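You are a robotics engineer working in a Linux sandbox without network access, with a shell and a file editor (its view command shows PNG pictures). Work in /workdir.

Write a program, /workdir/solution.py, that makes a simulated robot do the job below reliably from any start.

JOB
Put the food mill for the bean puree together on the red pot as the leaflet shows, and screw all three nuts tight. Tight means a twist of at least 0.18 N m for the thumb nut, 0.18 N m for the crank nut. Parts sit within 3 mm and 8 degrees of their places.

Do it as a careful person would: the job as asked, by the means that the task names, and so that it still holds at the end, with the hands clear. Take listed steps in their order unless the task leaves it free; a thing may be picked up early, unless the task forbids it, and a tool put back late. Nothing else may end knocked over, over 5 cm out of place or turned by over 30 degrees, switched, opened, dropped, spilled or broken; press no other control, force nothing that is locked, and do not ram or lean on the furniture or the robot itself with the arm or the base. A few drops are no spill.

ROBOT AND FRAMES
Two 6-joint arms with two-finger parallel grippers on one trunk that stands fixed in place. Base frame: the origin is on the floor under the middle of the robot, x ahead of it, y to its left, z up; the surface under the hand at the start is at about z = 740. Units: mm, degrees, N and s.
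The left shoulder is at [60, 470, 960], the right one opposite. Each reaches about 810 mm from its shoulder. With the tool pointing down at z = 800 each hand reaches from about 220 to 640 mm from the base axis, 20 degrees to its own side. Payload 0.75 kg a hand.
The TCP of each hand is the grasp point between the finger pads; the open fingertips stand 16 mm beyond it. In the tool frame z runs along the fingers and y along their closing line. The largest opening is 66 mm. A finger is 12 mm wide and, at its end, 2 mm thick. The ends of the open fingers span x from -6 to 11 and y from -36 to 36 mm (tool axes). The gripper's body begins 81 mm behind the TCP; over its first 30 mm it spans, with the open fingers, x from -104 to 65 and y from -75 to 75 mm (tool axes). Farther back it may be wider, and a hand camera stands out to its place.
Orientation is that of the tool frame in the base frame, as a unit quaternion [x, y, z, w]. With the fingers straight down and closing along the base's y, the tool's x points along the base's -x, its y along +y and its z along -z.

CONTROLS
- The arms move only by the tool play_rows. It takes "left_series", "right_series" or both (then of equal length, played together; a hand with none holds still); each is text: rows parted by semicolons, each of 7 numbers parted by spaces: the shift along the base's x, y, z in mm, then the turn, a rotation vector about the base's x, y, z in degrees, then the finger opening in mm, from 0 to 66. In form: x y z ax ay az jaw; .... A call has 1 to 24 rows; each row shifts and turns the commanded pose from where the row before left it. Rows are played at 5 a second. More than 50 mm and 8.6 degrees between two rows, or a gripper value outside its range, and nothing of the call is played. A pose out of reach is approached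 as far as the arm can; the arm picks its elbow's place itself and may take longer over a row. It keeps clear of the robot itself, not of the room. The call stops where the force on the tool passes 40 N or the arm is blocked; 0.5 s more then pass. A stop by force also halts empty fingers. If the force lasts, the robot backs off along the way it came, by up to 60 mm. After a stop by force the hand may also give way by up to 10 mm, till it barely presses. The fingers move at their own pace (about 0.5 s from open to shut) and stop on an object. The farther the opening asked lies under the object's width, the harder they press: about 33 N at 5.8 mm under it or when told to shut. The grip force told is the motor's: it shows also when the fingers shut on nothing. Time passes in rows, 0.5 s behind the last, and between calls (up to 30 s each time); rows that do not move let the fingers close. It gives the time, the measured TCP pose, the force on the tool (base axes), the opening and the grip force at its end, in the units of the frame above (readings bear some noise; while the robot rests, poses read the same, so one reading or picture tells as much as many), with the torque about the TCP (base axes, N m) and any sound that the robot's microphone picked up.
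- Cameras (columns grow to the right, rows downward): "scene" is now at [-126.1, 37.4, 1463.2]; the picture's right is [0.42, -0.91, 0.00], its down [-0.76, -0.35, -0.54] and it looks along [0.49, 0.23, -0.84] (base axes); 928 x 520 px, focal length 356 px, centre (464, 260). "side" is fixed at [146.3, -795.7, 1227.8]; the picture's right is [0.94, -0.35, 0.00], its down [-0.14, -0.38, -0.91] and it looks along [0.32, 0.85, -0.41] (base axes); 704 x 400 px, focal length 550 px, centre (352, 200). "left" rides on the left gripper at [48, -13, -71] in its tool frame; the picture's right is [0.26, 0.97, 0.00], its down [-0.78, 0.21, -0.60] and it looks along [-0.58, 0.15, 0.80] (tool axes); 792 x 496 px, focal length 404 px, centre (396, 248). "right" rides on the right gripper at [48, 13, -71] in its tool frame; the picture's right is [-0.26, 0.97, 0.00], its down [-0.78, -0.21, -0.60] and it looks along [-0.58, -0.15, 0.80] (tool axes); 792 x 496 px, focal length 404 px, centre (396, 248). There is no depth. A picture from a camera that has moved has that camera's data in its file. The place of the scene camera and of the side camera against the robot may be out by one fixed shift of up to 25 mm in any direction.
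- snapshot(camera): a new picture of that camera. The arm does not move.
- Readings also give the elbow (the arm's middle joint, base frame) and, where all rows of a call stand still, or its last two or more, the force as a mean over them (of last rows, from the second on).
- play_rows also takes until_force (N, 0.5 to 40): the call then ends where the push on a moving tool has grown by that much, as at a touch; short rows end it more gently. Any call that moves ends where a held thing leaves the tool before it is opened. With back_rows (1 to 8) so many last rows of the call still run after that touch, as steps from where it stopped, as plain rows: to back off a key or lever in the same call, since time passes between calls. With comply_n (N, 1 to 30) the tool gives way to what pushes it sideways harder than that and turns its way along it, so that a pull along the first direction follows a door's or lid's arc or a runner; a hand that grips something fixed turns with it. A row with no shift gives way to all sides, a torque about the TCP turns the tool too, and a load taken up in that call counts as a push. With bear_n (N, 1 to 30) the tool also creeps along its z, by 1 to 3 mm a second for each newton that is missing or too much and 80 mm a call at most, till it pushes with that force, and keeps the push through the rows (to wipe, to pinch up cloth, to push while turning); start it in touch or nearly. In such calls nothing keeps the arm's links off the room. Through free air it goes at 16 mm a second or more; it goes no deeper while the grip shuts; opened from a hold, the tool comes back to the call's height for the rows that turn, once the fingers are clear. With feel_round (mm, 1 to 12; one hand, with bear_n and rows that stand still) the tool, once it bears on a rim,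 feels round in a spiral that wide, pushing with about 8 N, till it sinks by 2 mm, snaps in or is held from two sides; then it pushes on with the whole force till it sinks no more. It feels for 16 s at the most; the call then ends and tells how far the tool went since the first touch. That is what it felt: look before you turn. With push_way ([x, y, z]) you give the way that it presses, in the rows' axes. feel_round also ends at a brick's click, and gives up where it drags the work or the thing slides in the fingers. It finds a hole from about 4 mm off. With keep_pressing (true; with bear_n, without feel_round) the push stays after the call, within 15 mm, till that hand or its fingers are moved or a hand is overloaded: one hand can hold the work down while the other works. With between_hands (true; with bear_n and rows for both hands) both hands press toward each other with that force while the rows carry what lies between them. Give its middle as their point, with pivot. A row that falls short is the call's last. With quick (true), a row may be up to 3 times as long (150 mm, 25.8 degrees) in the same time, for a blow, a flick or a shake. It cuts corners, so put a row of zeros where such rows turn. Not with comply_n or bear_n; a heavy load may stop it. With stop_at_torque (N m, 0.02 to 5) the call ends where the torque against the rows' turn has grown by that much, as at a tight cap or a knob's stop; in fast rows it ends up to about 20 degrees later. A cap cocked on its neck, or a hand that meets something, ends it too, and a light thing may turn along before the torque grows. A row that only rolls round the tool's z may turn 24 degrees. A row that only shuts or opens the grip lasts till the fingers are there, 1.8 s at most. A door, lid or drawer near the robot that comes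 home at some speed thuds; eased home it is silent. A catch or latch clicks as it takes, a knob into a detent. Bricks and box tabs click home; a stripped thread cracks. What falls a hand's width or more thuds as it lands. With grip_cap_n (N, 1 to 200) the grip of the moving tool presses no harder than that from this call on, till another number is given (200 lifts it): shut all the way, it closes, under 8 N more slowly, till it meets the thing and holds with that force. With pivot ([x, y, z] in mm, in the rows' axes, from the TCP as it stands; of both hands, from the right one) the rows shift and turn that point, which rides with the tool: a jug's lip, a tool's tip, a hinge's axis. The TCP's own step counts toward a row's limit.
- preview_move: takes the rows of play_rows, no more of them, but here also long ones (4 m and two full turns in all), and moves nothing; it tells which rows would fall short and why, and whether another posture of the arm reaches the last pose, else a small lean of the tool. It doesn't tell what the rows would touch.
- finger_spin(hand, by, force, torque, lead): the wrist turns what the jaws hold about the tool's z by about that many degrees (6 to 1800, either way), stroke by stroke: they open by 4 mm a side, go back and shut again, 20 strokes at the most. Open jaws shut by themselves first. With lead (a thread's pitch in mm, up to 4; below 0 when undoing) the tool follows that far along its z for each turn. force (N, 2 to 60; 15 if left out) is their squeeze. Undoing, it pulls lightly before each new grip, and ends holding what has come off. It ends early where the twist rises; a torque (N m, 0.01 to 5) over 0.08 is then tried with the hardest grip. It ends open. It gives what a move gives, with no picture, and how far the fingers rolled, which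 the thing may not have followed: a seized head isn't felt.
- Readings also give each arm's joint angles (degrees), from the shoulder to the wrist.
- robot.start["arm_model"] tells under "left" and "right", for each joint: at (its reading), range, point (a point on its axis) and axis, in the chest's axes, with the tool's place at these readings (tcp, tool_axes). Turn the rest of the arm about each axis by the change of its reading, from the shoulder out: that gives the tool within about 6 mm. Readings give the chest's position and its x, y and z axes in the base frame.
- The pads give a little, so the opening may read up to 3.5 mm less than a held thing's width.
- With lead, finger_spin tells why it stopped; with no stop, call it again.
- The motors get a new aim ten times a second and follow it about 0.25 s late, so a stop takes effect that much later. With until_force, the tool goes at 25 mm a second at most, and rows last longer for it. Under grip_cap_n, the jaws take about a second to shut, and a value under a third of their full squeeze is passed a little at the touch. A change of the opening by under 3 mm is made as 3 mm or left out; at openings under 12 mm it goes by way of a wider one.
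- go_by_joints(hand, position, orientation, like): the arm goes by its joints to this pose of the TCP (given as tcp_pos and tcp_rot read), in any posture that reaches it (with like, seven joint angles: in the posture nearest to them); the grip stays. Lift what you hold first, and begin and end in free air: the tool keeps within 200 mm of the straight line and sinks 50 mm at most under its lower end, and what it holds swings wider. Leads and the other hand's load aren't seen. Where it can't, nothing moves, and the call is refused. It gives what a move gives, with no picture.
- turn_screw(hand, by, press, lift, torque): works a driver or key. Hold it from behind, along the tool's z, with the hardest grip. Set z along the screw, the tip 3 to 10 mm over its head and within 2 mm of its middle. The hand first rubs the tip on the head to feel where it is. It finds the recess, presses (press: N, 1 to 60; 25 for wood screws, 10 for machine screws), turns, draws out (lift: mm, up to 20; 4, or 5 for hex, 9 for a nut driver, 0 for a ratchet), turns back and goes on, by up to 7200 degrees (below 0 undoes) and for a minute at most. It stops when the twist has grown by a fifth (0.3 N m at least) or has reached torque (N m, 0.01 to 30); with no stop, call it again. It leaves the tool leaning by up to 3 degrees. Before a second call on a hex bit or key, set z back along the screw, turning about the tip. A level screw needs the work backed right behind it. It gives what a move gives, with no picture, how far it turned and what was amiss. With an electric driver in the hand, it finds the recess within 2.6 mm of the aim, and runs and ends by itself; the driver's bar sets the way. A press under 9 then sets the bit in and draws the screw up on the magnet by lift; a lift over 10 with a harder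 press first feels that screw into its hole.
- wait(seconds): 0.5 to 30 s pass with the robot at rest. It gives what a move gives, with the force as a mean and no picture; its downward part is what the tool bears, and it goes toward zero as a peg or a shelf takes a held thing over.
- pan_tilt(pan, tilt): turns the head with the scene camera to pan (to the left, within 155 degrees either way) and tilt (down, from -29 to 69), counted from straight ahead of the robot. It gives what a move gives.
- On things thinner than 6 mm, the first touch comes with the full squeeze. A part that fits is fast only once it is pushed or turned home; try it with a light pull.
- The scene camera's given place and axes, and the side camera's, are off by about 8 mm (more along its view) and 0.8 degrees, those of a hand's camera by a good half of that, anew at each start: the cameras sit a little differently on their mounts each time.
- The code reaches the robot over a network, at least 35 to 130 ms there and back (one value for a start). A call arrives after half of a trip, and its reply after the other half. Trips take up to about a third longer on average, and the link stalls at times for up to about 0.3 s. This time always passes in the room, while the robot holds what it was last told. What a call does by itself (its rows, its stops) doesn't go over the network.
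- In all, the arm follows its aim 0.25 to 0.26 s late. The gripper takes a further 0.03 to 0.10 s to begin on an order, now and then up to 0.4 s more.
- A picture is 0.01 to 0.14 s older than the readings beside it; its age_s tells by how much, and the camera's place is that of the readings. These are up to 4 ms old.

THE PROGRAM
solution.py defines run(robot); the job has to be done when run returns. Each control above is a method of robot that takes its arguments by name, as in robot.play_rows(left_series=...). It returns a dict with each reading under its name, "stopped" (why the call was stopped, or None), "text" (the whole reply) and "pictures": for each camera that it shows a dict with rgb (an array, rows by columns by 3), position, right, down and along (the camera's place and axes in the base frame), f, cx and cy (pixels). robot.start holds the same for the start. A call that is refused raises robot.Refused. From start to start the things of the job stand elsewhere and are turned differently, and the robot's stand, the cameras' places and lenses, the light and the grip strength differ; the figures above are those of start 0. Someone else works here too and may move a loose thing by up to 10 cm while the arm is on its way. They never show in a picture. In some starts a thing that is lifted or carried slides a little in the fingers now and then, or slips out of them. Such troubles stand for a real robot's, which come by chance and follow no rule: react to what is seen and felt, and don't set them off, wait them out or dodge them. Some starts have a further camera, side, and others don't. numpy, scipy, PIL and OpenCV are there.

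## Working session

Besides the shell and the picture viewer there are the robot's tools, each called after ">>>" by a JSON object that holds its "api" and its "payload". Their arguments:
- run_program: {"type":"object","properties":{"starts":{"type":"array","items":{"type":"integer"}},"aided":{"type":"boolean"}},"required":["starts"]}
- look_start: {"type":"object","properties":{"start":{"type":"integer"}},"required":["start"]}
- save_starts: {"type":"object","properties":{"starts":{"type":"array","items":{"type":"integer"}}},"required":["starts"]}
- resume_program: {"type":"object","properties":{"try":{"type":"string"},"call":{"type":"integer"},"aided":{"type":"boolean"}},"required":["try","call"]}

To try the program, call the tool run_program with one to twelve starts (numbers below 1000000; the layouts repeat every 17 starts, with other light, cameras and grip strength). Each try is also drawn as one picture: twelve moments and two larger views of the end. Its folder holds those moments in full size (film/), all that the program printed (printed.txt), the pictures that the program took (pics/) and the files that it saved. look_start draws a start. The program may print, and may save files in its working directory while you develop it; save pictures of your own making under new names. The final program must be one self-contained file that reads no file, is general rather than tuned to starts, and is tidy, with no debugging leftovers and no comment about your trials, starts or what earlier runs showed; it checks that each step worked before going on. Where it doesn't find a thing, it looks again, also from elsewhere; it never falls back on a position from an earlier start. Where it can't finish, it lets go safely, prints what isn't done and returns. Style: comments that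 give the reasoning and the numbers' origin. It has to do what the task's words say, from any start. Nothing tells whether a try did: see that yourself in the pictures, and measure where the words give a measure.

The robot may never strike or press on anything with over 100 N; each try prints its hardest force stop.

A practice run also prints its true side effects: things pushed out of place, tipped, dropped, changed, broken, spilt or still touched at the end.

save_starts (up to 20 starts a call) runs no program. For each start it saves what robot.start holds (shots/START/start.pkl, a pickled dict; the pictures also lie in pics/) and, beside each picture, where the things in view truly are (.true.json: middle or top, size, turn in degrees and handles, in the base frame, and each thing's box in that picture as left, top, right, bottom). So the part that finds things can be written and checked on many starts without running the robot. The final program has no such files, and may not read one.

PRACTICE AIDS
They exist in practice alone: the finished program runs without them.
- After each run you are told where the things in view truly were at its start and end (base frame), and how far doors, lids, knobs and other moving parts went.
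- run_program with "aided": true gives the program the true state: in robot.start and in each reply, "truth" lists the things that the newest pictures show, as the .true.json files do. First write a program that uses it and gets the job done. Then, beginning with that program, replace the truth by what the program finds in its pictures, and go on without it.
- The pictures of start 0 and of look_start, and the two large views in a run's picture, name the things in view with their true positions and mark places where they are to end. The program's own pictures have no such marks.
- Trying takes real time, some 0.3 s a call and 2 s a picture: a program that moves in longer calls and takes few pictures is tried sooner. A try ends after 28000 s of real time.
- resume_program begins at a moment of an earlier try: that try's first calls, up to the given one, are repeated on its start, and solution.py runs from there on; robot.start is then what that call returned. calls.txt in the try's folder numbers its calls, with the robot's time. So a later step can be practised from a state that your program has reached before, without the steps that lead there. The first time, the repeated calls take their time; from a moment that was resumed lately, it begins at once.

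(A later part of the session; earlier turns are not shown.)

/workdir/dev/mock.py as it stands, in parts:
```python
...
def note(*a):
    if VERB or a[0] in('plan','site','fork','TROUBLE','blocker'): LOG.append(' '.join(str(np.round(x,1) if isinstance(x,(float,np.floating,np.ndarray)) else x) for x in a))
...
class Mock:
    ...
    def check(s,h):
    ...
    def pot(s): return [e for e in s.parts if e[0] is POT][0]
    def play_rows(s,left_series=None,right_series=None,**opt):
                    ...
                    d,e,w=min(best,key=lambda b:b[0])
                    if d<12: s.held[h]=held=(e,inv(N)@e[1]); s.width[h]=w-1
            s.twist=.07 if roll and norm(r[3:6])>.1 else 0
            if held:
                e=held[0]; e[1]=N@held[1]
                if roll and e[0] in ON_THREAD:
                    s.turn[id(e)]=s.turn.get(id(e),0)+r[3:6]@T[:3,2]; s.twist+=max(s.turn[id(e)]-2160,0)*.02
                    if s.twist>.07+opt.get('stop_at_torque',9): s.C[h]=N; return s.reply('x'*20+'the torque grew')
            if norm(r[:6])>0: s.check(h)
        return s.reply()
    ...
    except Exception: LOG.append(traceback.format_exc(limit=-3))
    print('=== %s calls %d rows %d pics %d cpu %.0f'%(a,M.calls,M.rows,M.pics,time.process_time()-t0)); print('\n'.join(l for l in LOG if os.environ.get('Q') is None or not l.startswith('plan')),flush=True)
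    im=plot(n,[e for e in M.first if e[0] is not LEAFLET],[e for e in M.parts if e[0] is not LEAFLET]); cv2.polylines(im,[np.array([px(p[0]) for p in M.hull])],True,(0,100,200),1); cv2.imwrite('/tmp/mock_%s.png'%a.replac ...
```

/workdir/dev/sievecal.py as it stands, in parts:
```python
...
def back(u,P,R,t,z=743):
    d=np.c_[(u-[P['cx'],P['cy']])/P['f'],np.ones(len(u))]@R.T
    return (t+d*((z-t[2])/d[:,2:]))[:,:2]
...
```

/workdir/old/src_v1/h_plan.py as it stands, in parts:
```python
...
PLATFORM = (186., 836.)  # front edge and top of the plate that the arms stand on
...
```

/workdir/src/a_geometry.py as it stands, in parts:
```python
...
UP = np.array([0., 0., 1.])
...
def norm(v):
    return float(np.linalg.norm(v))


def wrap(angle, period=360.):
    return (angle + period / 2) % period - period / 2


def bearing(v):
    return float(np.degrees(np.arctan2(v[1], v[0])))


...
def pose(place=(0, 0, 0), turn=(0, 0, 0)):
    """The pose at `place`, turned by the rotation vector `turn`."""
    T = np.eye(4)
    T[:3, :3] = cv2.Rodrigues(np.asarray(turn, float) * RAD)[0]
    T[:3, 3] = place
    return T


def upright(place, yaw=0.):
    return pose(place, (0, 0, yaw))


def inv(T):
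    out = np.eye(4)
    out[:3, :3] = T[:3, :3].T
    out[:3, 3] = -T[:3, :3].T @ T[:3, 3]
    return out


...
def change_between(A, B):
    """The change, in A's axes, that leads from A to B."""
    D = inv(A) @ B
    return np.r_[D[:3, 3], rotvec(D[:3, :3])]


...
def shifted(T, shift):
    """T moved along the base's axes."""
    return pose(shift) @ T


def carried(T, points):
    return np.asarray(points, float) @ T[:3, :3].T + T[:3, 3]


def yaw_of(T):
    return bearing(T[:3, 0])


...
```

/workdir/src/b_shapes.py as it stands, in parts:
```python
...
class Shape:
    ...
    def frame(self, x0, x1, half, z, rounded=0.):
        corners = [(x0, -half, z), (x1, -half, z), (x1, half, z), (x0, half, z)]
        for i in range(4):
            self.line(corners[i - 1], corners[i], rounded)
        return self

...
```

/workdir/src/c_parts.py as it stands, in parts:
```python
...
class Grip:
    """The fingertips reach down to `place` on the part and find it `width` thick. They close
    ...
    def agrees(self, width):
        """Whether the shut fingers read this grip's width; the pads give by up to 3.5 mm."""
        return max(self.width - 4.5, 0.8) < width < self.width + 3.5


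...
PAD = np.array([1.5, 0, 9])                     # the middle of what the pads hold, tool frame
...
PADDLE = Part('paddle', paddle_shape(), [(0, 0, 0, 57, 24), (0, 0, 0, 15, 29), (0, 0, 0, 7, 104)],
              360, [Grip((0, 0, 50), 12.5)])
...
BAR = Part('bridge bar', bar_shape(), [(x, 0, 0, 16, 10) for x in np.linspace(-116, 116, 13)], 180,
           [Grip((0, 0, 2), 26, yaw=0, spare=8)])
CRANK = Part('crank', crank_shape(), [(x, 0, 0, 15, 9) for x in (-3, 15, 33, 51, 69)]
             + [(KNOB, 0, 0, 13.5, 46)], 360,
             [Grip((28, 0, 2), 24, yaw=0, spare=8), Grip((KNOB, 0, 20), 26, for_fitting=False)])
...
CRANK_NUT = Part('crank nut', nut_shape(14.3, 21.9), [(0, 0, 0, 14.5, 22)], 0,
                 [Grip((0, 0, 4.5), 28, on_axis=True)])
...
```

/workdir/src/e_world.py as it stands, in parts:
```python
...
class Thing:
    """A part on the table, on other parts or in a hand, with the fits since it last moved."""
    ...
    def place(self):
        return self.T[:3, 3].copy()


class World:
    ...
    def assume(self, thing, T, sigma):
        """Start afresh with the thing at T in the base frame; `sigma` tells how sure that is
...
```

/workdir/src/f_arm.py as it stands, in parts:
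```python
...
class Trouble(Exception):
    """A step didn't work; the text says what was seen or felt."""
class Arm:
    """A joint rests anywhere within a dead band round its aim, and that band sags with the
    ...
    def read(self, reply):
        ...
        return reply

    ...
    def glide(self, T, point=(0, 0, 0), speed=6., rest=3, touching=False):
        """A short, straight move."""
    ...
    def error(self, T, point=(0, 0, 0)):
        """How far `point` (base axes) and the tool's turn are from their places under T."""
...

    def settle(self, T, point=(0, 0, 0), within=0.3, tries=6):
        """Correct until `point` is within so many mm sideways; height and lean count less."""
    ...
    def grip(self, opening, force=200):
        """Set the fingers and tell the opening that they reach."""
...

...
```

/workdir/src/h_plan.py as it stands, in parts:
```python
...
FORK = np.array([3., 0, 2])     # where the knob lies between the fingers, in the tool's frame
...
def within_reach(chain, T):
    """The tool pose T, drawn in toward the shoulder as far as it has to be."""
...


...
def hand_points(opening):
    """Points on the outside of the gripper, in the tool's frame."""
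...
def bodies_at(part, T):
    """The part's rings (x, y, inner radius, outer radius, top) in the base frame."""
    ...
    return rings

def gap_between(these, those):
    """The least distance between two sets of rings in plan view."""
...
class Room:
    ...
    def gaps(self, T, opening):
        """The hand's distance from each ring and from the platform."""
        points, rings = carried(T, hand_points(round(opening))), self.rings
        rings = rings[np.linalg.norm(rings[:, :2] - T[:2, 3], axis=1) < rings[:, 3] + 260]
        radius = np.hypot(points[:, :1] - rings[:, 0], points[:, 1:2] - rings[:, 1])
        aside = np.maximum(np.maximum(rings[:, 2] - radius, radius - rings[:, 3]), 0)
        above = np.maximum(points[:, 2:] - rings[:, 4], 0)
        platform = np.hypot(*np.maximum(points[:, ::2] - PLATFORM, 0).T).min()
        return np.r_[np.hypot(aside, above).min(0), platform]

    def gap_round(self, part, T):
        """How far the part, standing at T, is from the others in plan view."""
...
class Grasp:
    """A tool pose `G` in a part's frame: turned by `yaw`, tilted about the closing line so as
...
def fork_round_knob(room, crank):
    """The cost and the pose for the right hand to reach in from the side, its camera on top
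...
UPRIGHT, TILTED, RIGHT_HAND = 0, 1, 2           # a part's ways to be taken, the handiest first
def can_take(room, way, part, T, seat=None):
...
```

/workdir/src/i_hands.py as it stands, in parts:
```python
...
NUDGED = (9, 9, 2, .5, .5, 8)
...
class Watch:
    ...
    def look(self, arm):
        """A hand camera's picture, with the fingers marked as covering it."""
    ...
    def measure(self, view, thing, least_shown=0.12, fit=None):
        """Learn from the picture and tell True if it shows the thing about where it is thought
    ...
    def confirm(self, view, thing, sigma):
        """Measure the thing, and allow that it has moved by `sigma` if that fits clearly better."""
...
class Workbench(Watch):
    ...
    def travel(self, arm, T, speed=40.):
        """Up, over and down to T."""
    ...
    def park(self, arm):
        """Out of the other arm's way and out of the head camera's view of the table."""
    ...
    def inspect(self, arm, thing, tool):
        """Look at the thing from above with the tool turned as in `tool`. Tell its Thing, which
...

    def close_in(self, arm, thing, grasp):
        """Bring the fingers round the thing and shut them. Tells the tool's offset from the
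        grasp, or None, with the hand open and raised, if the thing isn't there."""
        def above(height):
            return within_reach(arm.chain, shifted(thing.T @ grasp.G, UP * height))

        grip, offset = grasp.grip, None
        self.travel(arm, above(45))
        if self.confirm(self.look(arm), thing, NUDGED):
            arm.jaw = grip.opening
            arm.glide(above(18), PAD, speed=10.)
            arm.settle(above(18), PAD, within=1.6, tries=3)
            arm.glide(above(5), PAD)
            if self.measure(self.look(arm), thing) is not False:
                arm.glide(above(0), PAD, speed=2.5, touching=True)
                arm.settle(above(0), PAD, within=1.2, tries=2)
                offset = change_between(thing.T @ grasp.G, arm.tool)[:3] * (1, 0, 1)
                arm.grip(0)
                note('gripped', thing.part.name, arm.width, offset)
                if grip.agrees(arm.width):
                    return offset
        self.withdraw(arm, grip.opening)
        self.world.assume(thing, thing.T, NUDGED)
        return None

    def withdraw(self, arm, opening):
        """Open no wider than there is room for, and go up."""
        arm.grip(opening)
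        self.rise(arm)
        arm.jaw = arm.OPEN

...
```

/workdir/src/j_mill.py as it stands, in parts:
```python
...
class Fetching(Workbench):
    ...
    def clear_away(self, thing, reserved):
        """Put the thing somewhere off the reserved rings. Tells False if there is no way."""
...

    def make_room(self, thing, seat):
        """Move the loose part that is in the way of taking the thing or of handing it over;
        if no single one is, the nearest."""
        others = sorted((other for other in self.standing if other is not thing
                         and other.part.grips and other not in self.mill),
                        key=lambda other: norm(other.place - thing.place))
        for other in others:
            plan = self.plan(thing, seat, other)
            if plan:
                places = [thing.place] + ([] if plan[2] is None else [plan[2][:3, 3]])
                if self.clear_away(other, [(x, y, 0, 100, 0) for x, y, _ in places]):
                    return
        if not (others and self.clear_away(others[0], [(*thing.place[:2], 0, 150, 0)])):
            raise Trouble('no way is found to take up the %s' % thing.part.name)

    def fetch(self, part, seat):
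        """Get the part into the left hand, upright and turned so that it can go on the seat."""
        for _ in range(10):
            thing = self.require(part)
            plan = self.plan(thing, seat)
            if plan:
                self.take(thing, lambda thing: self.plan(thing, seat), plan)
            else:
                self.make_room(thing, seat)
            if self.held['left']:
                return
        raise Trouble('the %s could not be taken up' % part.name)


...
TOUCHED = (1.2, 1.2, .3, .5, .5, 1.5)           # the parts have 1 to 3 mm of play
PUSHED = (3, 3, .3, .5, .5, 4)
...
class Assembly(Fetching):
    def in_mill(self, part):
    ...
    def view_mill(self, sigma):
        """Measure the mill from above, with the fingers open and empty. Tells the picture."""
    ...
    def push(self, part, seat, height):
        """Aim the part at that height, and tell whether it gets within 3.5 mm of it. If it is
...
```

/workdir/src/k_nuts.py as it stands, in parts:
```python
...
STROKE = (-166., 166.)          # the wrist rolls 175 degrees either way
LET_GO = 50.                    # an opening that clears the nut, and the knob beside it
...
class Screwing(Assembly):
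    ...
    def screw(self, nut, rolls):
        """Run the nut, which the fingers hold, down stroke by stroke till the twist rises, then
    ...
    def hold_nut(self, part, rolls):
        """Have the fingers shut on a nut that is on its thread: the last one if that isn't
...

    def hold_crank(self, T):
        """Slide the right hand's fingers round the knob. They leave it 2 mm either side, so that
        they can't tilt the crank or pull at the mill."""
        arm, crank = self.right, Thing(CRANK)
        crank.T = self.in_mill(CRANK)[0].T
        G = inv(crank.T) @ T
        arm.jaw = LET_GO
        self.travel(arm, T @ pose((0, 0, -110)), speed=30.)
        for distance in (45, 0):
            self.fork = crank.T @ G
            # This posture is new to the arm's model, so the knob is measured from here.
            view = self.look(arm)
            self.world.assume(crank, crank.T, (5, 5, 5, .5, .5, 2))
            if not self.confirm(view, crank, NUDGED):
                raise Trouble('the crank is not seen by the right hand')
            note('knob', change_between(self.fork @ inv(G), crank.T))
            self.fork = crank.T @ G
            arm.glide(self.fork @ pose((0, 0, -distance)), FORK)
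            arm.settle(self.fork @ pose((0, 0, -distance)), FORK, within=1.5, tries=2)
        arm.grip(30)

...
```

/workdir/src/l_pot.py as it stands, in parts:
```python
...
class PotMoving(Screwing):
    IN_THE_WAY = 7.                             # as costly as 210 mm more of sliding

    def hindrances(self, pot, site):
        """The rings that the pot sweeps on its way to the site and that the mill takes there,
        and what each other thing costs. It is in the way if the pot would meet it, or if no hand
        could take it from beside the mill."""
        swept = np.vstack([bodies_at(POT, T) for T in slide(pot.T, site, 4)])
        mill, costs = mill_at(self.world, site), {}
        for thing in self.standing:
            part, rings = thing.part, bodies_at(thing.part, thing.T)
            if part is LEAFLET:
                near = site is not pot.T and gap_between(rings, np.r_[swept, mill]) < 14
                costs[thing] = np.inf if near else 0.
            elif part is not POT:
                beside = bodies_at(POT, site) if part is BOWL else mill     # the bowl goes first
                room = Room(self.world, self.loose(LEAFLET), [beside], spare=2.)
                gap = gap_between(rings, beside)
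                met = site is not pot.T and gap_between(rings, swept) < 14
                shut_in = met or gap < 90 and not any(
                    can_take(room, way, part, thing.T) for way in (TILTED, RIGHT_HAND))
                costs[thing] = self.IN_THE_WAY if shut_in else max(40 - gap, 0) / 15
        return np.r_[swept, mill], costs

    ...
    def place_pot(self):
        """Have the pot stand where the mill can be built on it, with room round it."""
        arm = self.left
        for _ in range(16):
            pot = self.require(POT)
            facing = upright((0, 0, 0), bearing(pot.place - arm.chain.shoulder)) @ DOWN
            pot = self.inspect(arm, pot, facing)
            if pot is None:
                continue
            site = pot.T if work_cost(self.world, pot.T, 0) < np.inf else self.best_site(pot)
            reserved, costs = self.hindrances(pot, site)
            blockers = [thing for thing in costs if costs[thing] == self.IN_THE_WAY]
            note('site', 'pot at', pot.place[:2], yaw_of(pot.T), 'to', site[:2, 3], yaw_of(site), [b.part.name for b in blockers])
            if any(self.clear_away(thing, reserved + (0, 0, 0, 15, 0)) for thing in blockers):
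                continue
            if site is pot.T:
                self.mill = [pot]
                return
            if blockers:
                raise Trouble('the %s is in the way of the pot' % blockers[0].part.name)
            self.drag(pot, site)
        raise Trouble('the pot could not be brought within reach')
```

```bash
cd /workdir && python - <<'EOF'
p='/workdir/src/h_plan.py'; s=open(p).read()
s=s.replace('''        """The hand's distance from each ring and from the platform."""
''','''        """The hand's distance from each ring and from the platform. The robot itself keeps off
        that as if the fingers were wide open."""
''')
s=s.replace('''        platform = np.hypot(*np.maximum(points[:, ::2] - PLATFORM, 0).T).min()
''','''        widest = carried(T, hand_points(round(Arm.OPEN)))
        platform = np.hypot(*np.maximum(widest[:, ::2] - PLATFORM, 0).T).min()
''')
open(p,'w').write(s)

p='/workdir/src/i_hands.py'; s=open(p).read()
old=s[s.index('    def close_in('):s.index('    def withdraw(')]
new='''    def reach_round(self, arm, thing, grasp):
        """Bring the open fingers down to the grasp, looking twice on the way. Tells whether the
        thing is there."""
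        def above(height):
            return within_reach(arm.chain, shifted(thing.T @ grasp.G, UP * height))

        self.travel(arm, above(45))
        if not self.confirm(self.look(arm), thing, NUDGED):
            return False
        arm.jaw = grasp.grip.opening
        arm.glide(above(18), PAD, speed=10.)
        arm.settle(above(18), PAD, within=1.6, tries=3)
        arm.glide(above(5), PAD)
        if self.measure(self.look(arm), thing) is False:
            return False
        arm.glide(above(0), PAD, speed=2.5, touching=True)
        arm.settle(above(0), PAD, within=1.2, tries=2)
        return True

    def close_in(self, arm, thing, grasp):
        """Shut the fingers on the thing. Tells the tool's offset from the grasp, or None, with
        the hand open and raised, if the thing isn't there."""
        if self.reach_round(arm, thing, grasp):
            offset = change_between(thing.T @ grasp.G, arm.tool)[:3] * (1, 0, 1)
            arm.grip(0)
            note('gripped', thing.part.name, arm.width, offset)
            if grasp.grip.agrees(arm.width):
                return offset
        self.withdraw(arm, grasp.grip.opening)
        self.world.assume(thing, thing.T, NUDGED)
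        return None

'''
s=s.replace(old,new)
open(p,'w').write(s)

p='/workdir/src/j_mill.py'; s=open(p).read()
old=s[s.index('    def make_room('):s.index('    def fetch(')]
new='''    def movable(self, without):
        """The other loose parts, the nearest first."""
        return sorted((thing for thing in self.standing if thing is not without
                       and thing.part.grips and thing not in self.mill),
                      key=lambda thing: norm(thing.place - without.place))

    def rake(self, bar):
        """Near the platform the hand has no room to straddle the bar. Reach behind it with both
        fingers, tilted away from the platform, and draw it out. Tells False if there is no way."""
        arm, side = self.left, np.sign(bar.T[0, 1])
        out = side * bar.T[:3, 1] * np.clip(PLATFORM[0] + 100 - bar.place[0], 25, 80)
        swept = np.vstack([bodies_at(BAR, shifted(bar.T, share * out)) for share in (.3, .7, 1)])
        for other in self.movable(bar):
            if gap_between(bodies_at(other.part, other.T), swept) < 10:
                return self.clear_away(other, swept + (0, 0, 0, 30, 0))
        behind, room = Grip((0, -side * 29, 3), Arm.OPEN, spare=0), self.room(bar)
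        costs = {grasp: grasp.cost + room.cost('left', bar.T @ grasp.G, Arm.OPEN) for grasp in (
            Grasp(behind, yaw, tilt) for yaw in (90, 270) for tilt in (15, 25, 35, -15, -25, -35))}
        grasp = min(costs, key=costs.get)
        note('plan', 'rake', out, grasp.yaw, grasp.tilt, costs[grasp])
        if costs[grasp] == np.inf or room.gap_round(BAR, shifted(bar.T, out)) < 5:
            return False
        if self.inspect(arm, bar, bar.T @ grasp.G) is bar and self.reach_round(arm, bar, grasp):
            start, gap = arm.tool, out / norm(out) * 8      # between the fingers and the bar
            arm.glide(shifted(start, out + gap), PAD, speed=4., touching=True)
            arm.glide(shifted(start, out + 3 * UP), PAD, touching=True)
            self.world.assume(bar, shifted(bar.T, out), NUDGED)
        self.withdraw(arm, Arm.OPEN)
        return True

    def make_room(self, thing, seat):
        """Move the loose part that is in the way of taking the thing or of handing it over;
        if no single one is, the nearest."""
        others = self.movable(thing)
        for other in others:
            plan = self.plan(thing, seat, other)
            if plan:
                places = [thing.place] + ([] if plan[2] is None else [plan[2][:3, 3]])
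                if self.clear_away(other, [(x, y, 0, 100, 0) for x, y, _ in places]):
                    return
        if thing.part is BAR and thing.place[0] < PLATFORM[0] + 90 and self.rake(thing):
            return
        for other in others:
            if (norm(other.place - thing.place) < 160
                    and self.clear_away(other, [(*thing.place[:2], 0, 160, 0)])):
                return
        raise Trouble('no way is found to take up the %s' % thing.part.name)

'''
s=s.replace(old,new)
open(p,'w').write(s)

p='/workdir/src/k_nuts.py'; s=open(p).read()
old=s[s.index('    def hold_crank('):]
new='''    def hold_crank(self, G):
        """Slide the right hand's fingers round the knob, to the pose G in the crank's frame. They
        leave it 2 mm either side, so that they can't tilt the crank or pull at the mill."""
        arm, crank, T = self.right, Thing(CRANK), self.in_mill(CRANK)[0].T
        arm.jaw = LET_GO
        self.travel(arm, T @ G @ pose((0, 0, -110)), speed=30.)
        for distance in (45, 0):
            # This posture is new to the arm's model, so the knob is measured from here.
            self.fork, view = T @ G, self.look(arm)
            if not self.confirm(view, self.world.assume(crank, T, (5, 5, 5, .5, .5, 2)), NUDGED):
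                raise Trouble('the crank is not seen by the right hand')
            note('knob', change_between(T, crank.T))
            T, self.fork = crank.T, crank.T @ G
            arm.glide(self.fork @ pose((0, 0, -distance)), FORK)
            arm.settle(self.fork @ pose((0, 0, -distance)), FORK, within=1.5, tries=2)
        arm.grip(30)

    def steady_crank(self, within=4.):
        """The right wrist yields to the crank's push and sags with time: bring it back."""
        for _ in range(3):
            if self.fork is not None and norm(self.right.error(self.fork, FORK)[:3]) > within:
                note('fork off by', self.right.error(self.fork, FORK))
                self.right.glide(self.fork, FORK, speed=3.)

    def release_crank(self):
        arm = self.right
        arm.grip(LET_GO)
        arm.glide(arm.tool @ pose((0, 0, -90)), speed=10.)
        self.fork = None
        self.park(arm)
        arm.jaw = arm.OPEN

    def square_crank(self, G):
        """Lead the held crank by its knob till it lies along the bar, and let it go. The square's
        play leaves the paddle 7 degrees behind it, so the crank is set 3 degrees ahead."""
        crank, bar = self.in_mill(CRANK)[0], self.in_mill(BAR)[0]
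        for attempt in range(3):
            askew = wrap(yaw_of(crank.T) - yaw_of(bar.T), 180) - 3
            note('crank askew', askew)
            if attempt and abs(askew) < 3.5:
                return
            if attempt:
                self.park(self.left)
                self.hold_crank(G)
            # The fingers have to cross their play, which is worth 1.5 degrees, before they push.
            turn = -askew - 1.5 * (np.sign(askew) if attempt else -1)
            self.fork = self.fork @ inv(G) @ upright((0, 0, 0), turn) @ G
            self.steady_crank(within=2.)
            self.release_crank()
            for thing in self.in_mill(PADDLE) + [crank]:
                self.world.assume(thing, thing.T @ upright((0, 0, 0), -askew), TOUCHED)
            self.confirm(self.view_mill(PUSHED), crank, (1.5, 1.5, .3, .5, .5, 8))

    def screw_crank_nut(self):
        crank = self.in_mill(CRANK)[0]
        cost, fork = fork_round_knob(self.room(crank, *self.in_mill(CRANK_NUT)), crank.T)
        note('fork', cost, fork[:3, 3], fork[:3, 2])
        if cost == np.inf:
            raise Trouble('the right hand does not reach the crank')
        # The long side of the left gripper's body has to keep 65 degrees off the right hand.
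        away = wrap(bearing(crank.place - self.left.chain.shoulder) - bearing(-fork[:3, 2]))
        rolls = max((STROKE[0], away - 65), (away + 65, STROKE[1]), key=np.diff)
        note('rolls', away, rolls)
        G = inv(crank.T) @ fork
        nut = self.hold_nut(CRANK_NUT, rolls)
        self.hold_crank(G)
        self.screw(nut, rolls)
        self.withdraw(self.left, LET_GO)
        self.square_crank(G)
'''
s=s.replace(old,new)
open(p,'w').write(s)

p='/workdir/src/l_pot.py'; s=open(p).read()
s=s.replace('''    IN_THE_WAY = 7.                             # as costly as 210 mm more of sliding
''','''    IN_THE_WAY, SHUT_IN = 7., 6.                # costs, in which 30 mm of sliding count 1
''')
s=s.replace('''        and what each other thing costs. It is in the way if the pot would meet it, or if no hand
        could take it from beside the mill."""''','''        and what each other thing costs. It is in the way if the pot would meet it, and shut in
        if no hand could take it from beside the mill."""''')
old=s[s.index("                met = site is not"):s.index("        return np.r_[swept, mill], costs")]
new='''                costs[thing] = max(40 - gap, 0) / 15
                if site is not pot.T and gap_between(rings, swept) < 14:
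                    costs[thing] = self.IN_THE_WAY
                elif gap < 90 and not any(can_take(room, way, part, thing.T)
                                          for way in (TILTED, RIGHT_HAND)):
                    costs[thing] = self.SHUT_IN
'''
s=s.replace(old,new)
s=s.replace("if costs[thing] == self.IN_THE_WAY]","if costs[thing] >= self.SHUT_IN]")
s=s.replace('''            if blockers:
                raise Trouble('the %s is in the way of the pot' % blockers[0].part.name)''','''            if self.IN_THE_WAY in costs.values():
                raise Trouble('the way of the pot can not be cleared')''')
s=s.replace("costs[thing] = max(40 - gap, 0) / 15","costs[thing] = np.clip(40 - gap, 0, 45) / 15")
open(p,'w').write(s)

p='/workdir/dev/mock.py'; s=open(p).read()
s=s.replace("""            if norm(r[:6])>0: s.check(h)""","""            if not held and r[6]==66:
                for e in s.parts:
                    p=carried(inv(e[1]),carried(N,PAD))
                    if e[0] is BAR and e[1][2,3]<741 and p[2]<14 and abs(p[0])<50 and abs(p[1])<21: e[1]=e[1]@pose((0,p[1]-21*np.sign(p[1]),0))
            if norm(r[:6])>0: s.check(h)""")
s=s.replace("l for l in LOG if os.environ.get('Q') is None or not l.startswith('plan'))","l for l in LOG[:70] if os.environ.get('Q') is None or not l.startswith('plan'))")
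open(p,'w').write(s)
EOF
(timeout 570 python dev/mock.py 0 1 2 4 5 6 7 8 > /tmp/m1.txt 2>&1 &  timeout 570 python dev/mock.py 9 10 11 12 13 14 15 16 > /tmp/m2.txt 2>&1; wait); cat /tmp/m1.txt /tmp/m2.txt | grep -v "^plan.*False)" | cut -c1-150
```

```text
Trouble with the bridge bar: no way is found to take up the bridge bar.
Trouble with the bridge bar: no way is found to take up the bridge bar.
Trouble with the bridge bar: no way is found to take up the bridge bar.
Trouble with the bridge bar: no way is found to take up the bridge bar.
Trouble with the bridge bar: no way is found to take up the bridge bar.
Trouble with the bridge bar: no way is found to take up the bridge bar.
Not done: bridge bar, thumb nut, thumb nut, crank, crank nut.
=== 0 calls 261 rows 1546 pics 81 cpu 65
site pot at [450. 134.] -87.0 to [448. 180.] -102.0 []
site pot at [448. 180.] -102.0 to [448. 180.] -102.0 []
blocker crank nut
plan crank nut ('right', 75, 0, 0, array([282.,  -4.]))
plan sieve disc ('right', 315, 20, 0, array([478., -60.]))
plan sieve disc ('left', 210, 28, 0, array([492., 444.]))
plan paddle ('left', 300, 20, 0, array([492., 444.]))
plan rake [54.7 -5.7 -0. ] 90 15 inf
TROUBLE no way is found to take up the bridge bar
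plan rake [54.7 -5.7 -0. ] 90 15 inf
TROUBLE no way is found to take up the bridge bar
plan rake [54.7 -5.7 -0. ] 90 15 inf
TROUBLE no way is found to take up the bridge bar
plan rake [54.7 -5.7 -0. ] 90 15 inf
TROUBLE no way is found to take up the bridge bar
plan rake [54.7 -5.7 -0. ] 90 15 inf
TROUBLE no way is found to take up the bridge bar
plan rake [54.7 -5.7 -0. ] 90 15 inf
TROUBLE no way is found to take up the bridge bar
The mill is together and tight.
=== 1 calls 625 rows 3981 pics 169 cpu 90
site pot at [386. 275.] -92.0 to [352. 264.] -92.0 []
site pot at [352. 264.] -92.0 to [352. 264.] -92.0 []
plan sieve disc ('right', 150, 35, 0, array([ 310., -130.]))
plan sieve disc ('left', 330, 20, 0, array([520., 472.]))
   !! paddle load near mill bowl -24.0 (call 136)
plan spacer bush ('left', 255, 10, 0, array([520., 416.]))
plan thumb nut ('left', 15, 10, 0, array([506., 402.]))
plan thumb nut ('left', 300, 20, 0, array([520., 402.]))
plan crank ('left', 90, 0, 0, array([519., 491.]))
   !! left hand near bridge bar 2.8 (call 473)
fork 21.2 [349.6 194.4 891.8] [ 0.   0.9 -0.3]
plan crank nut ('right', 210, 10, 0, array([310.,  10.]))
   !! hands close 3.1 (call 601)
The mill is together and tight.
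=== 2 calls 687 rows 4383 pics 185 cpu 110
site pot at [491.  64.] -89.0 to [364. 156.] -89.0 ['bridge bar', 'crank']
blocker bridge bar
plan bridge bar ('left', 0, -20, 8, array([366., 528.]))
site pot at [490.9  64.5] -89.0 to [364. 156.] -89.0 ['crank']
blocker crank
plan crank ('left', 30, 0, 0, array([350., 448.]))
site pot at [491.2  64.5] -89.0 to [364. 156.] -89.0 []
site pot at [364. 156.] -89.0 to [364. 156.] -89.0 []
plan sieve disc ('right', 225, 10, 0, array([478., -46.]))
plan sieve disc ('left', 135, 28, 0, array([548., 290.]))
plan paddle ('right', 195, 10, 0, array([478., -32.]))
plan paddle ('left', 120, 20, 0, array([534., 304.]))
plan spacer bush ('right', 285, 10, 0, array([268.,  -4.]))
plan thumb nut ('left', 300, 10, 0, array([534., 290.]))
fork 19.5 [365.2  86.4 892. ] [-0.   0.9 -0.3]
plan crank nut ('left', 195, 28, 0, array([534., 248.]))
   !! hands close 4.0 (call 577)
The mill is together and tight.
=== 4 calls 698 rows 4433 pics 184 cpu 40
site pot at [555. 130.] -87.0 to [376. 168.] -87.0 ['crank']
blocker crank
plan crank ('left', 90, 0, 0, array([442., 566.]))
site pot at [555. 130.] -87.0 to [376. 168.] -87.0 []
site pot at [376. 168.] -87.0 to [376. 168.] -87.0 []
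plan sieve disc ('right', 45, 10, 0, array([352., -88.]))
plan sieve disc ('left', 315, 20, 0, array([576., 388.]))
plan paddle ('right', 75, 35, 0, array([366., -88.]))
plan paddle ('left', 15, 20, 0, array([576., 388.]))
plan spacer bush ('right', 240, 10, 0, array([310., -32.]))
plan thumb nut ('right', 210, 20, 0, array([310., -32.]))
plan thumb nut ('right', 270, 20, 0, array([310., -32.]))
   !! left hand near bridge bar 2.8 (call 520)
fork 19.7 [379.6  98.4 891.5] [-0.   0.9 -0.3]
plan crank nut ('right', 165, 20, 0, array([310., -32.]))
   !! hands close 3.5 (call 580)
The mill is together and tight.
=== 5 calls 696 rows 4522 pics 188 cpu 96
site pot at [516.   2.] -108.0 to [412. 156.] -108.0 ['bridge bar']
blocker bridge bar
plan bridge bar ('left', 0, 0, 0, array([380., 388.]))
site pot at [516.   2.] -108.0 to [412. 156.] -108.0 []
site pot at [412. 156.] -108.0 to [412. 156.] -108.0 []
plan sieve disc ('right', 120, 0, 0, array([380., -88.]))
plan sieve disc ('left', 270, -28, 0, array([380., 514.]))
plan paddle ('right', 120, 0, 0, array([394., -74.]))
plan paddle ('left', 45, 20, 0, array([590., 500.]))
plan spacer bush ('left', 180, 28, 0, array([548., 276.]))
plan thumb nut ('right', 75, -20, 0, array([268., -46.]))
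plan thumb nut ('right', 270, 10, 0, array([282., -46.]))
plan crank ('left', 75, 0, 0, array([351., 468.]))
   !! left hand near bridge bar 2.8 (call 538)
fork 19.8 [390.4  89.8 891.6] [ 0.3  0.9 -0.3]
plan crank nut ('right', 90, 10, 0, array([282., -46.]))
   !! hands close 3.2 (call 652)
The mill is together and tight.
=== 6 calls 646 rows 4200 pics 167 cpu 56
site pot at [540. 115.] 0.0 to [460. 144.] 45.0 []
site pot at [460. 144.] 45.0 to [460. 144.] 45.0 []
plan sieve disc ('right', 150, 20, 0, array([310., -32.]))
plan paddle ('right', 90, 10, 0, array([310., -18.]))
plan spacer bush ('right', 330, 0, 0, array([254.,  24.]))
plan thumb nut ('left', 60, 35, 0, array([352., 304.]))
plan thumb nut ('right', 135, -10, 0, array([282., -46.]))
plan crank ('left', 300, 10, 0, array([315., 304.]))
   !! left hand near bridge bar 2.8 (call 489)
fork 20.5 [410.7  94.7 891.6] [ 0.7  0.7 -0.3]
plan crank nut ('left', 0, 20, 0, array([562., 360.]))
   !! hands close 2.4 (call 622)
The mill is together and tight.
=== 9 calls 640 rows 4011 pics 171 cpu 68
site pot at [457. 260.] -81.0 to [412. 204.] -81.0 []
site pot at [412. 204.] -81.0 to [412. 204.] -81.0 []
plan sieve disc ('right', 195, 0, 0, array([ 408., -102.]))
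plan sieve disc ('left', 90, 28, 0, array([520., 388.]))
plan paddle ('right', 165, 0, 0, array([408., -88.]))
plan paddle ('left', 90, 28, 0, array([520., 388.]))
plan spacer bush ('right', 330, 35, 0, array([352.,  10.]))
plan thumb nut ('left', 15, -20, 0, array([478., 388.]))
plan crank ('left', 255, 28, 0, array([612., 357.]))
   !! crank load near mill bowl 1.9 (call 462)
fork 23.0 [422.9 135.2 891.6] [-0.1  0.9 -0.3]
   !! hands close 3.5 (call 530)
The mill is together and tight.
=== 10 calls 615 rows 3826 pics 164 cpu 52
site pot at [474. 146.] -88.0 to [424. 204.] -88.0 []
site pot at [424. 204.] -88.0 to [424. 204.] -88.0 []
plan sieve disc ('right', 300, 0, 0, array([310., -60.]))
plan paddle ('right', 285, 20, 0, array([310., -60.]))
plan thumb nut ('left', 60, 28, 0, array([576., 374.]))
plan thumb nut ('right', 30, 0, 0, array([296.,  -4.]))
plan crank ('right', 180, 0, 0, array([315.,  54.]))
fork 21.7 [426.4 134.4 891.6] [-0.   0.9 -0.3]
plan crank nut ('left', 345, -28, 0, array([492., 416.]))
   !! hands close 2.3 (call 575)
The mill is together and tight.
=== 11 calls 640 rows 4071 pics 169 cpu 82
site pot at [551. 195.] -86.0 to [484. 204.] -116.0 []
site pot at [484. 204.] -116.0 to [484. 204.] -116.0 []
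plan sieve disc ('right', 135, 28, 0, array([338., 122.]))
plan sieve disc ('left', 90, 20, 0, array([576., 458.]))
plan paddle ('left', 330, 20, 0, array([548., 458.]))
plan thumb nut ('left', 120, 28, 0, array([338., 346.]))
plan thumb nut ('right', 315, 0, 0, array([296.,  10.]))
plan crank ('left', 195, 10, 0, array([482., 386.]))
fork 25.6 [454.1 141.1 891.6] [ 0.2  0.9 -0.3]
plan crank nut ('right', 150, 0, 0, array([296.,  10.]))
   !! hands close 0.3 (call 603)
Trouble with the crank nut: no way is found to take up the crank nut.
Trouble with the crank nut: no way is found to take up the crank nut.
Trouble with the crank nut: no way is found to take up the crank nut.
Trouble with the crank nut: no way is found to take up the crank nut.
Trouble with the crank nut: no way is found to take up the crank nut.
Trouble with the crank nut: no way is found to take up the crank nut.
Not done: crank nut.
=== 12 calls 501 rows 3097 pics 142 cpu 68
site pot at [532. 190.] -88.0 to [484. 192.] -118.0 []
site pot at [484. 192.] -118.0 to [484. 192.] -118.0 []
plan sieve disc ('right', 0, 0, 0, array([310., -88.]))
plan sieve disc ('left', 240, 10, 0, array([450., 430.]))
plan paddle ('left', 120, -28, 0, array([464., 458.]))
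   !! paddle load near mill bowl -5.3 (call 134)
plan spacer bush ('left', 30, 35, 0, array([478., 360.]))
plan thumb nut ('left', 30, -28, 0, array([352., 444.]))
fork 24.1 [451.9 130.2 891.7] [ 0.2  0.9 -0.3]
TROUBLE no way is found to take up the crank nut
fork 24.1 [451.9 130.2 891.7] [ 0.2  0.9 -0.3]
TROUBLE no way is found to take up the crank nut
fork 24.1 [451.9 130.2 891.7] [ 0.2  0.9 -0.3]
TROUBLE no way is found to take up the crank nut
fork 24.1 [451.9 130.2 891.7] [ 0.2  0.9 -0.3]
TROUBLE no way is found to take up the crank nut
fork 24.1 [451.9 130.2 891.7] [ 0.2  0.9 -0.3]
TROUBLE no way is found to take up the crank nut
fork 24.1 [451.9 130.2 891.7] [ 0.2  0.9 -0.3]
TROUBLE no way is found to take up the crank nut
The mill is together and tight.
=== 13 calls 637 rows 4008 pics 171 cpu 48
site pot at [538. 220.] -88.0 to [424. 216.] -88.0 ['thumb nut']
blocker thumb nut
plan thumb nut ('left', 285, 0, 0, array([436., 626.]))
site pot at [538. 220.] -88.0 to [424. 216.] -88.0 []
site pot at [424. 216.] -88.0 to [424. 216.] -88.0 []
plan sieve disc ('right', 150, 20, 0, array([436., -46.]))
plan sieve disc ('left', 15, 20, 0, array([576., 388.]))
plan paddle ('left', 270, 28, 0, array([576., 388.]))
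plan thumb nut ('right', 180, 0, 0, array([310., -18.]))
plan crank ('left', 270, 10, 0, array([607., 315.]))
   !! left hand near bridge bar 2.8 (call 473)
fork 22.7 [426.4 146.4 891.6] [-0.   0.9 -0.3]
plan crank nut ('right', 255, 0, 0, array([310., -18.]))
   !! hands close 2.4 (call 590)
The mill is together and tight.
=== 14 calls 600 rows 3759 pics 158 cpu 107
site pot at [517. 263.] -84.0 to [436. 216.] -84.0 []
site pot at [436. 216.] -84.0 to [436. 216.] -84.0 []
plan sieve disc ('left', 240, 28, 0, array([576., 388.]))
plan paddle ('left', 90, 35, 0, array([562., 388.]))
plan thumb nut ('left', 225, 35, 0, array([576., 430.]))
   !! thumb nut load near mill bowl -3.2 (call 220)
plan thumb nut ('right', 30, 0, 0, array([296.,  -4.]))
fork 25.4 [443.  146.7 891.7] [-0.   0.9 -0.3]
plan crank nut ('left', 75, 10, 0, array([562., 402.]))
   !! hands close 3.5 (call 565)
The mill is together and tight.
=== 15 calls 691 rows 4354 pics 184 cpu 70
site pot at [525.  84.] -83.0 to [388. 192.] -83.0 ['bridge bar']
blocker bridge bar
plan bridge bar ('left', 0, 0, 0, array([366., 542.]))
site pot at [525.  84.] -83.0 to [388. 192.] -83.0 []
site pot at [388. 192.] -83.0 to [388. 192.] -83.0 []
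plan sieve disc ('right', 180, 10, 0, array([324., -46.]))
plan paddle ('right', 60, 10, 0, array([478., -60.]))
plan paddle ('left', 330, 28, 0, array([562., 346.]))
plan spacer bush ('left', 270, 28, 0, array([562., 318.]))
plan thumb nut ('right', 75, 0, 0, array([310., -32.]))
plan thumb nut ('right', 300, 0, 0, array([310., -32.]))
plan crank ('left', 75, 28, 0, array([516., 423.]))
   !! left hand near bridge bar 2.8 (call 520)
fork 19.8 [396.5 122.9 891.6] [-0.1  0.9 -0.3]
plan crank nut ('right', 45, 0, 0, array([282., -32.]))
   !! hands close 3.6 (call 580)
```

```bash
cd /workdir; ls; wc -l src/*.py dev/*.py; cat build.py
```

```text
build.py
dev
old
pics
runs
shots
solution.py
src
start0
   106 src/a_geometry.py
   103 src/b_shapes.py
   163 src/c_parts.py
   187 src/d_vision.py
   241 src/e_world.py
   178 src/f_arm.py
   162 src/g_find.py
   224 src/h_plan.py
   387 src/i_hands.py
   299 src/j_mill.py
   192 src/k_nuts.py
   124 src/l_pot.py
    82 src/m_job.py
    52 dev/base0.py
    72 dev/dims.py
    31 dev/fit0.py
    47 dev/fitdims.py
    14 dev/fs.py
    67 dev/hooks.py
    13 dev/kin0.py
    17 dev/layouts.py
    22 dev/lib.py
     9 dev/lm.py
   158 dev/mock.py
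    14 dev/mont.py
    22 dev/servo.py
    65 dev/sievecal.py
    27 dev/sim.py
     7 dev/surv.py
    72 dev/t1.py
    19 dev/t2.py
    36 dev/t3.py
    14 dev/t4.py
    24 dev/t_find.py
    25 dev/t_find2.py
    21 dev/t_loc.py
     7 dev/t_prev.py
    20 dev/t_servo.py
    30 dev/t_surv.py
    17 dev/t_survey.py
  3370 total
import sys,glob
# build.py [extra files...]: concatenates src/ (and development extras) into solution.py
files=sorted(glob.glob('/workdir/src/[0a-z]_*.py'))+sys.argv[1:]
open('/workdir/solution.py','w').write(''.join(open(f).read() for f in files))
compile(open('/workdir/solution.py').read(),'solution.py','exec')
```

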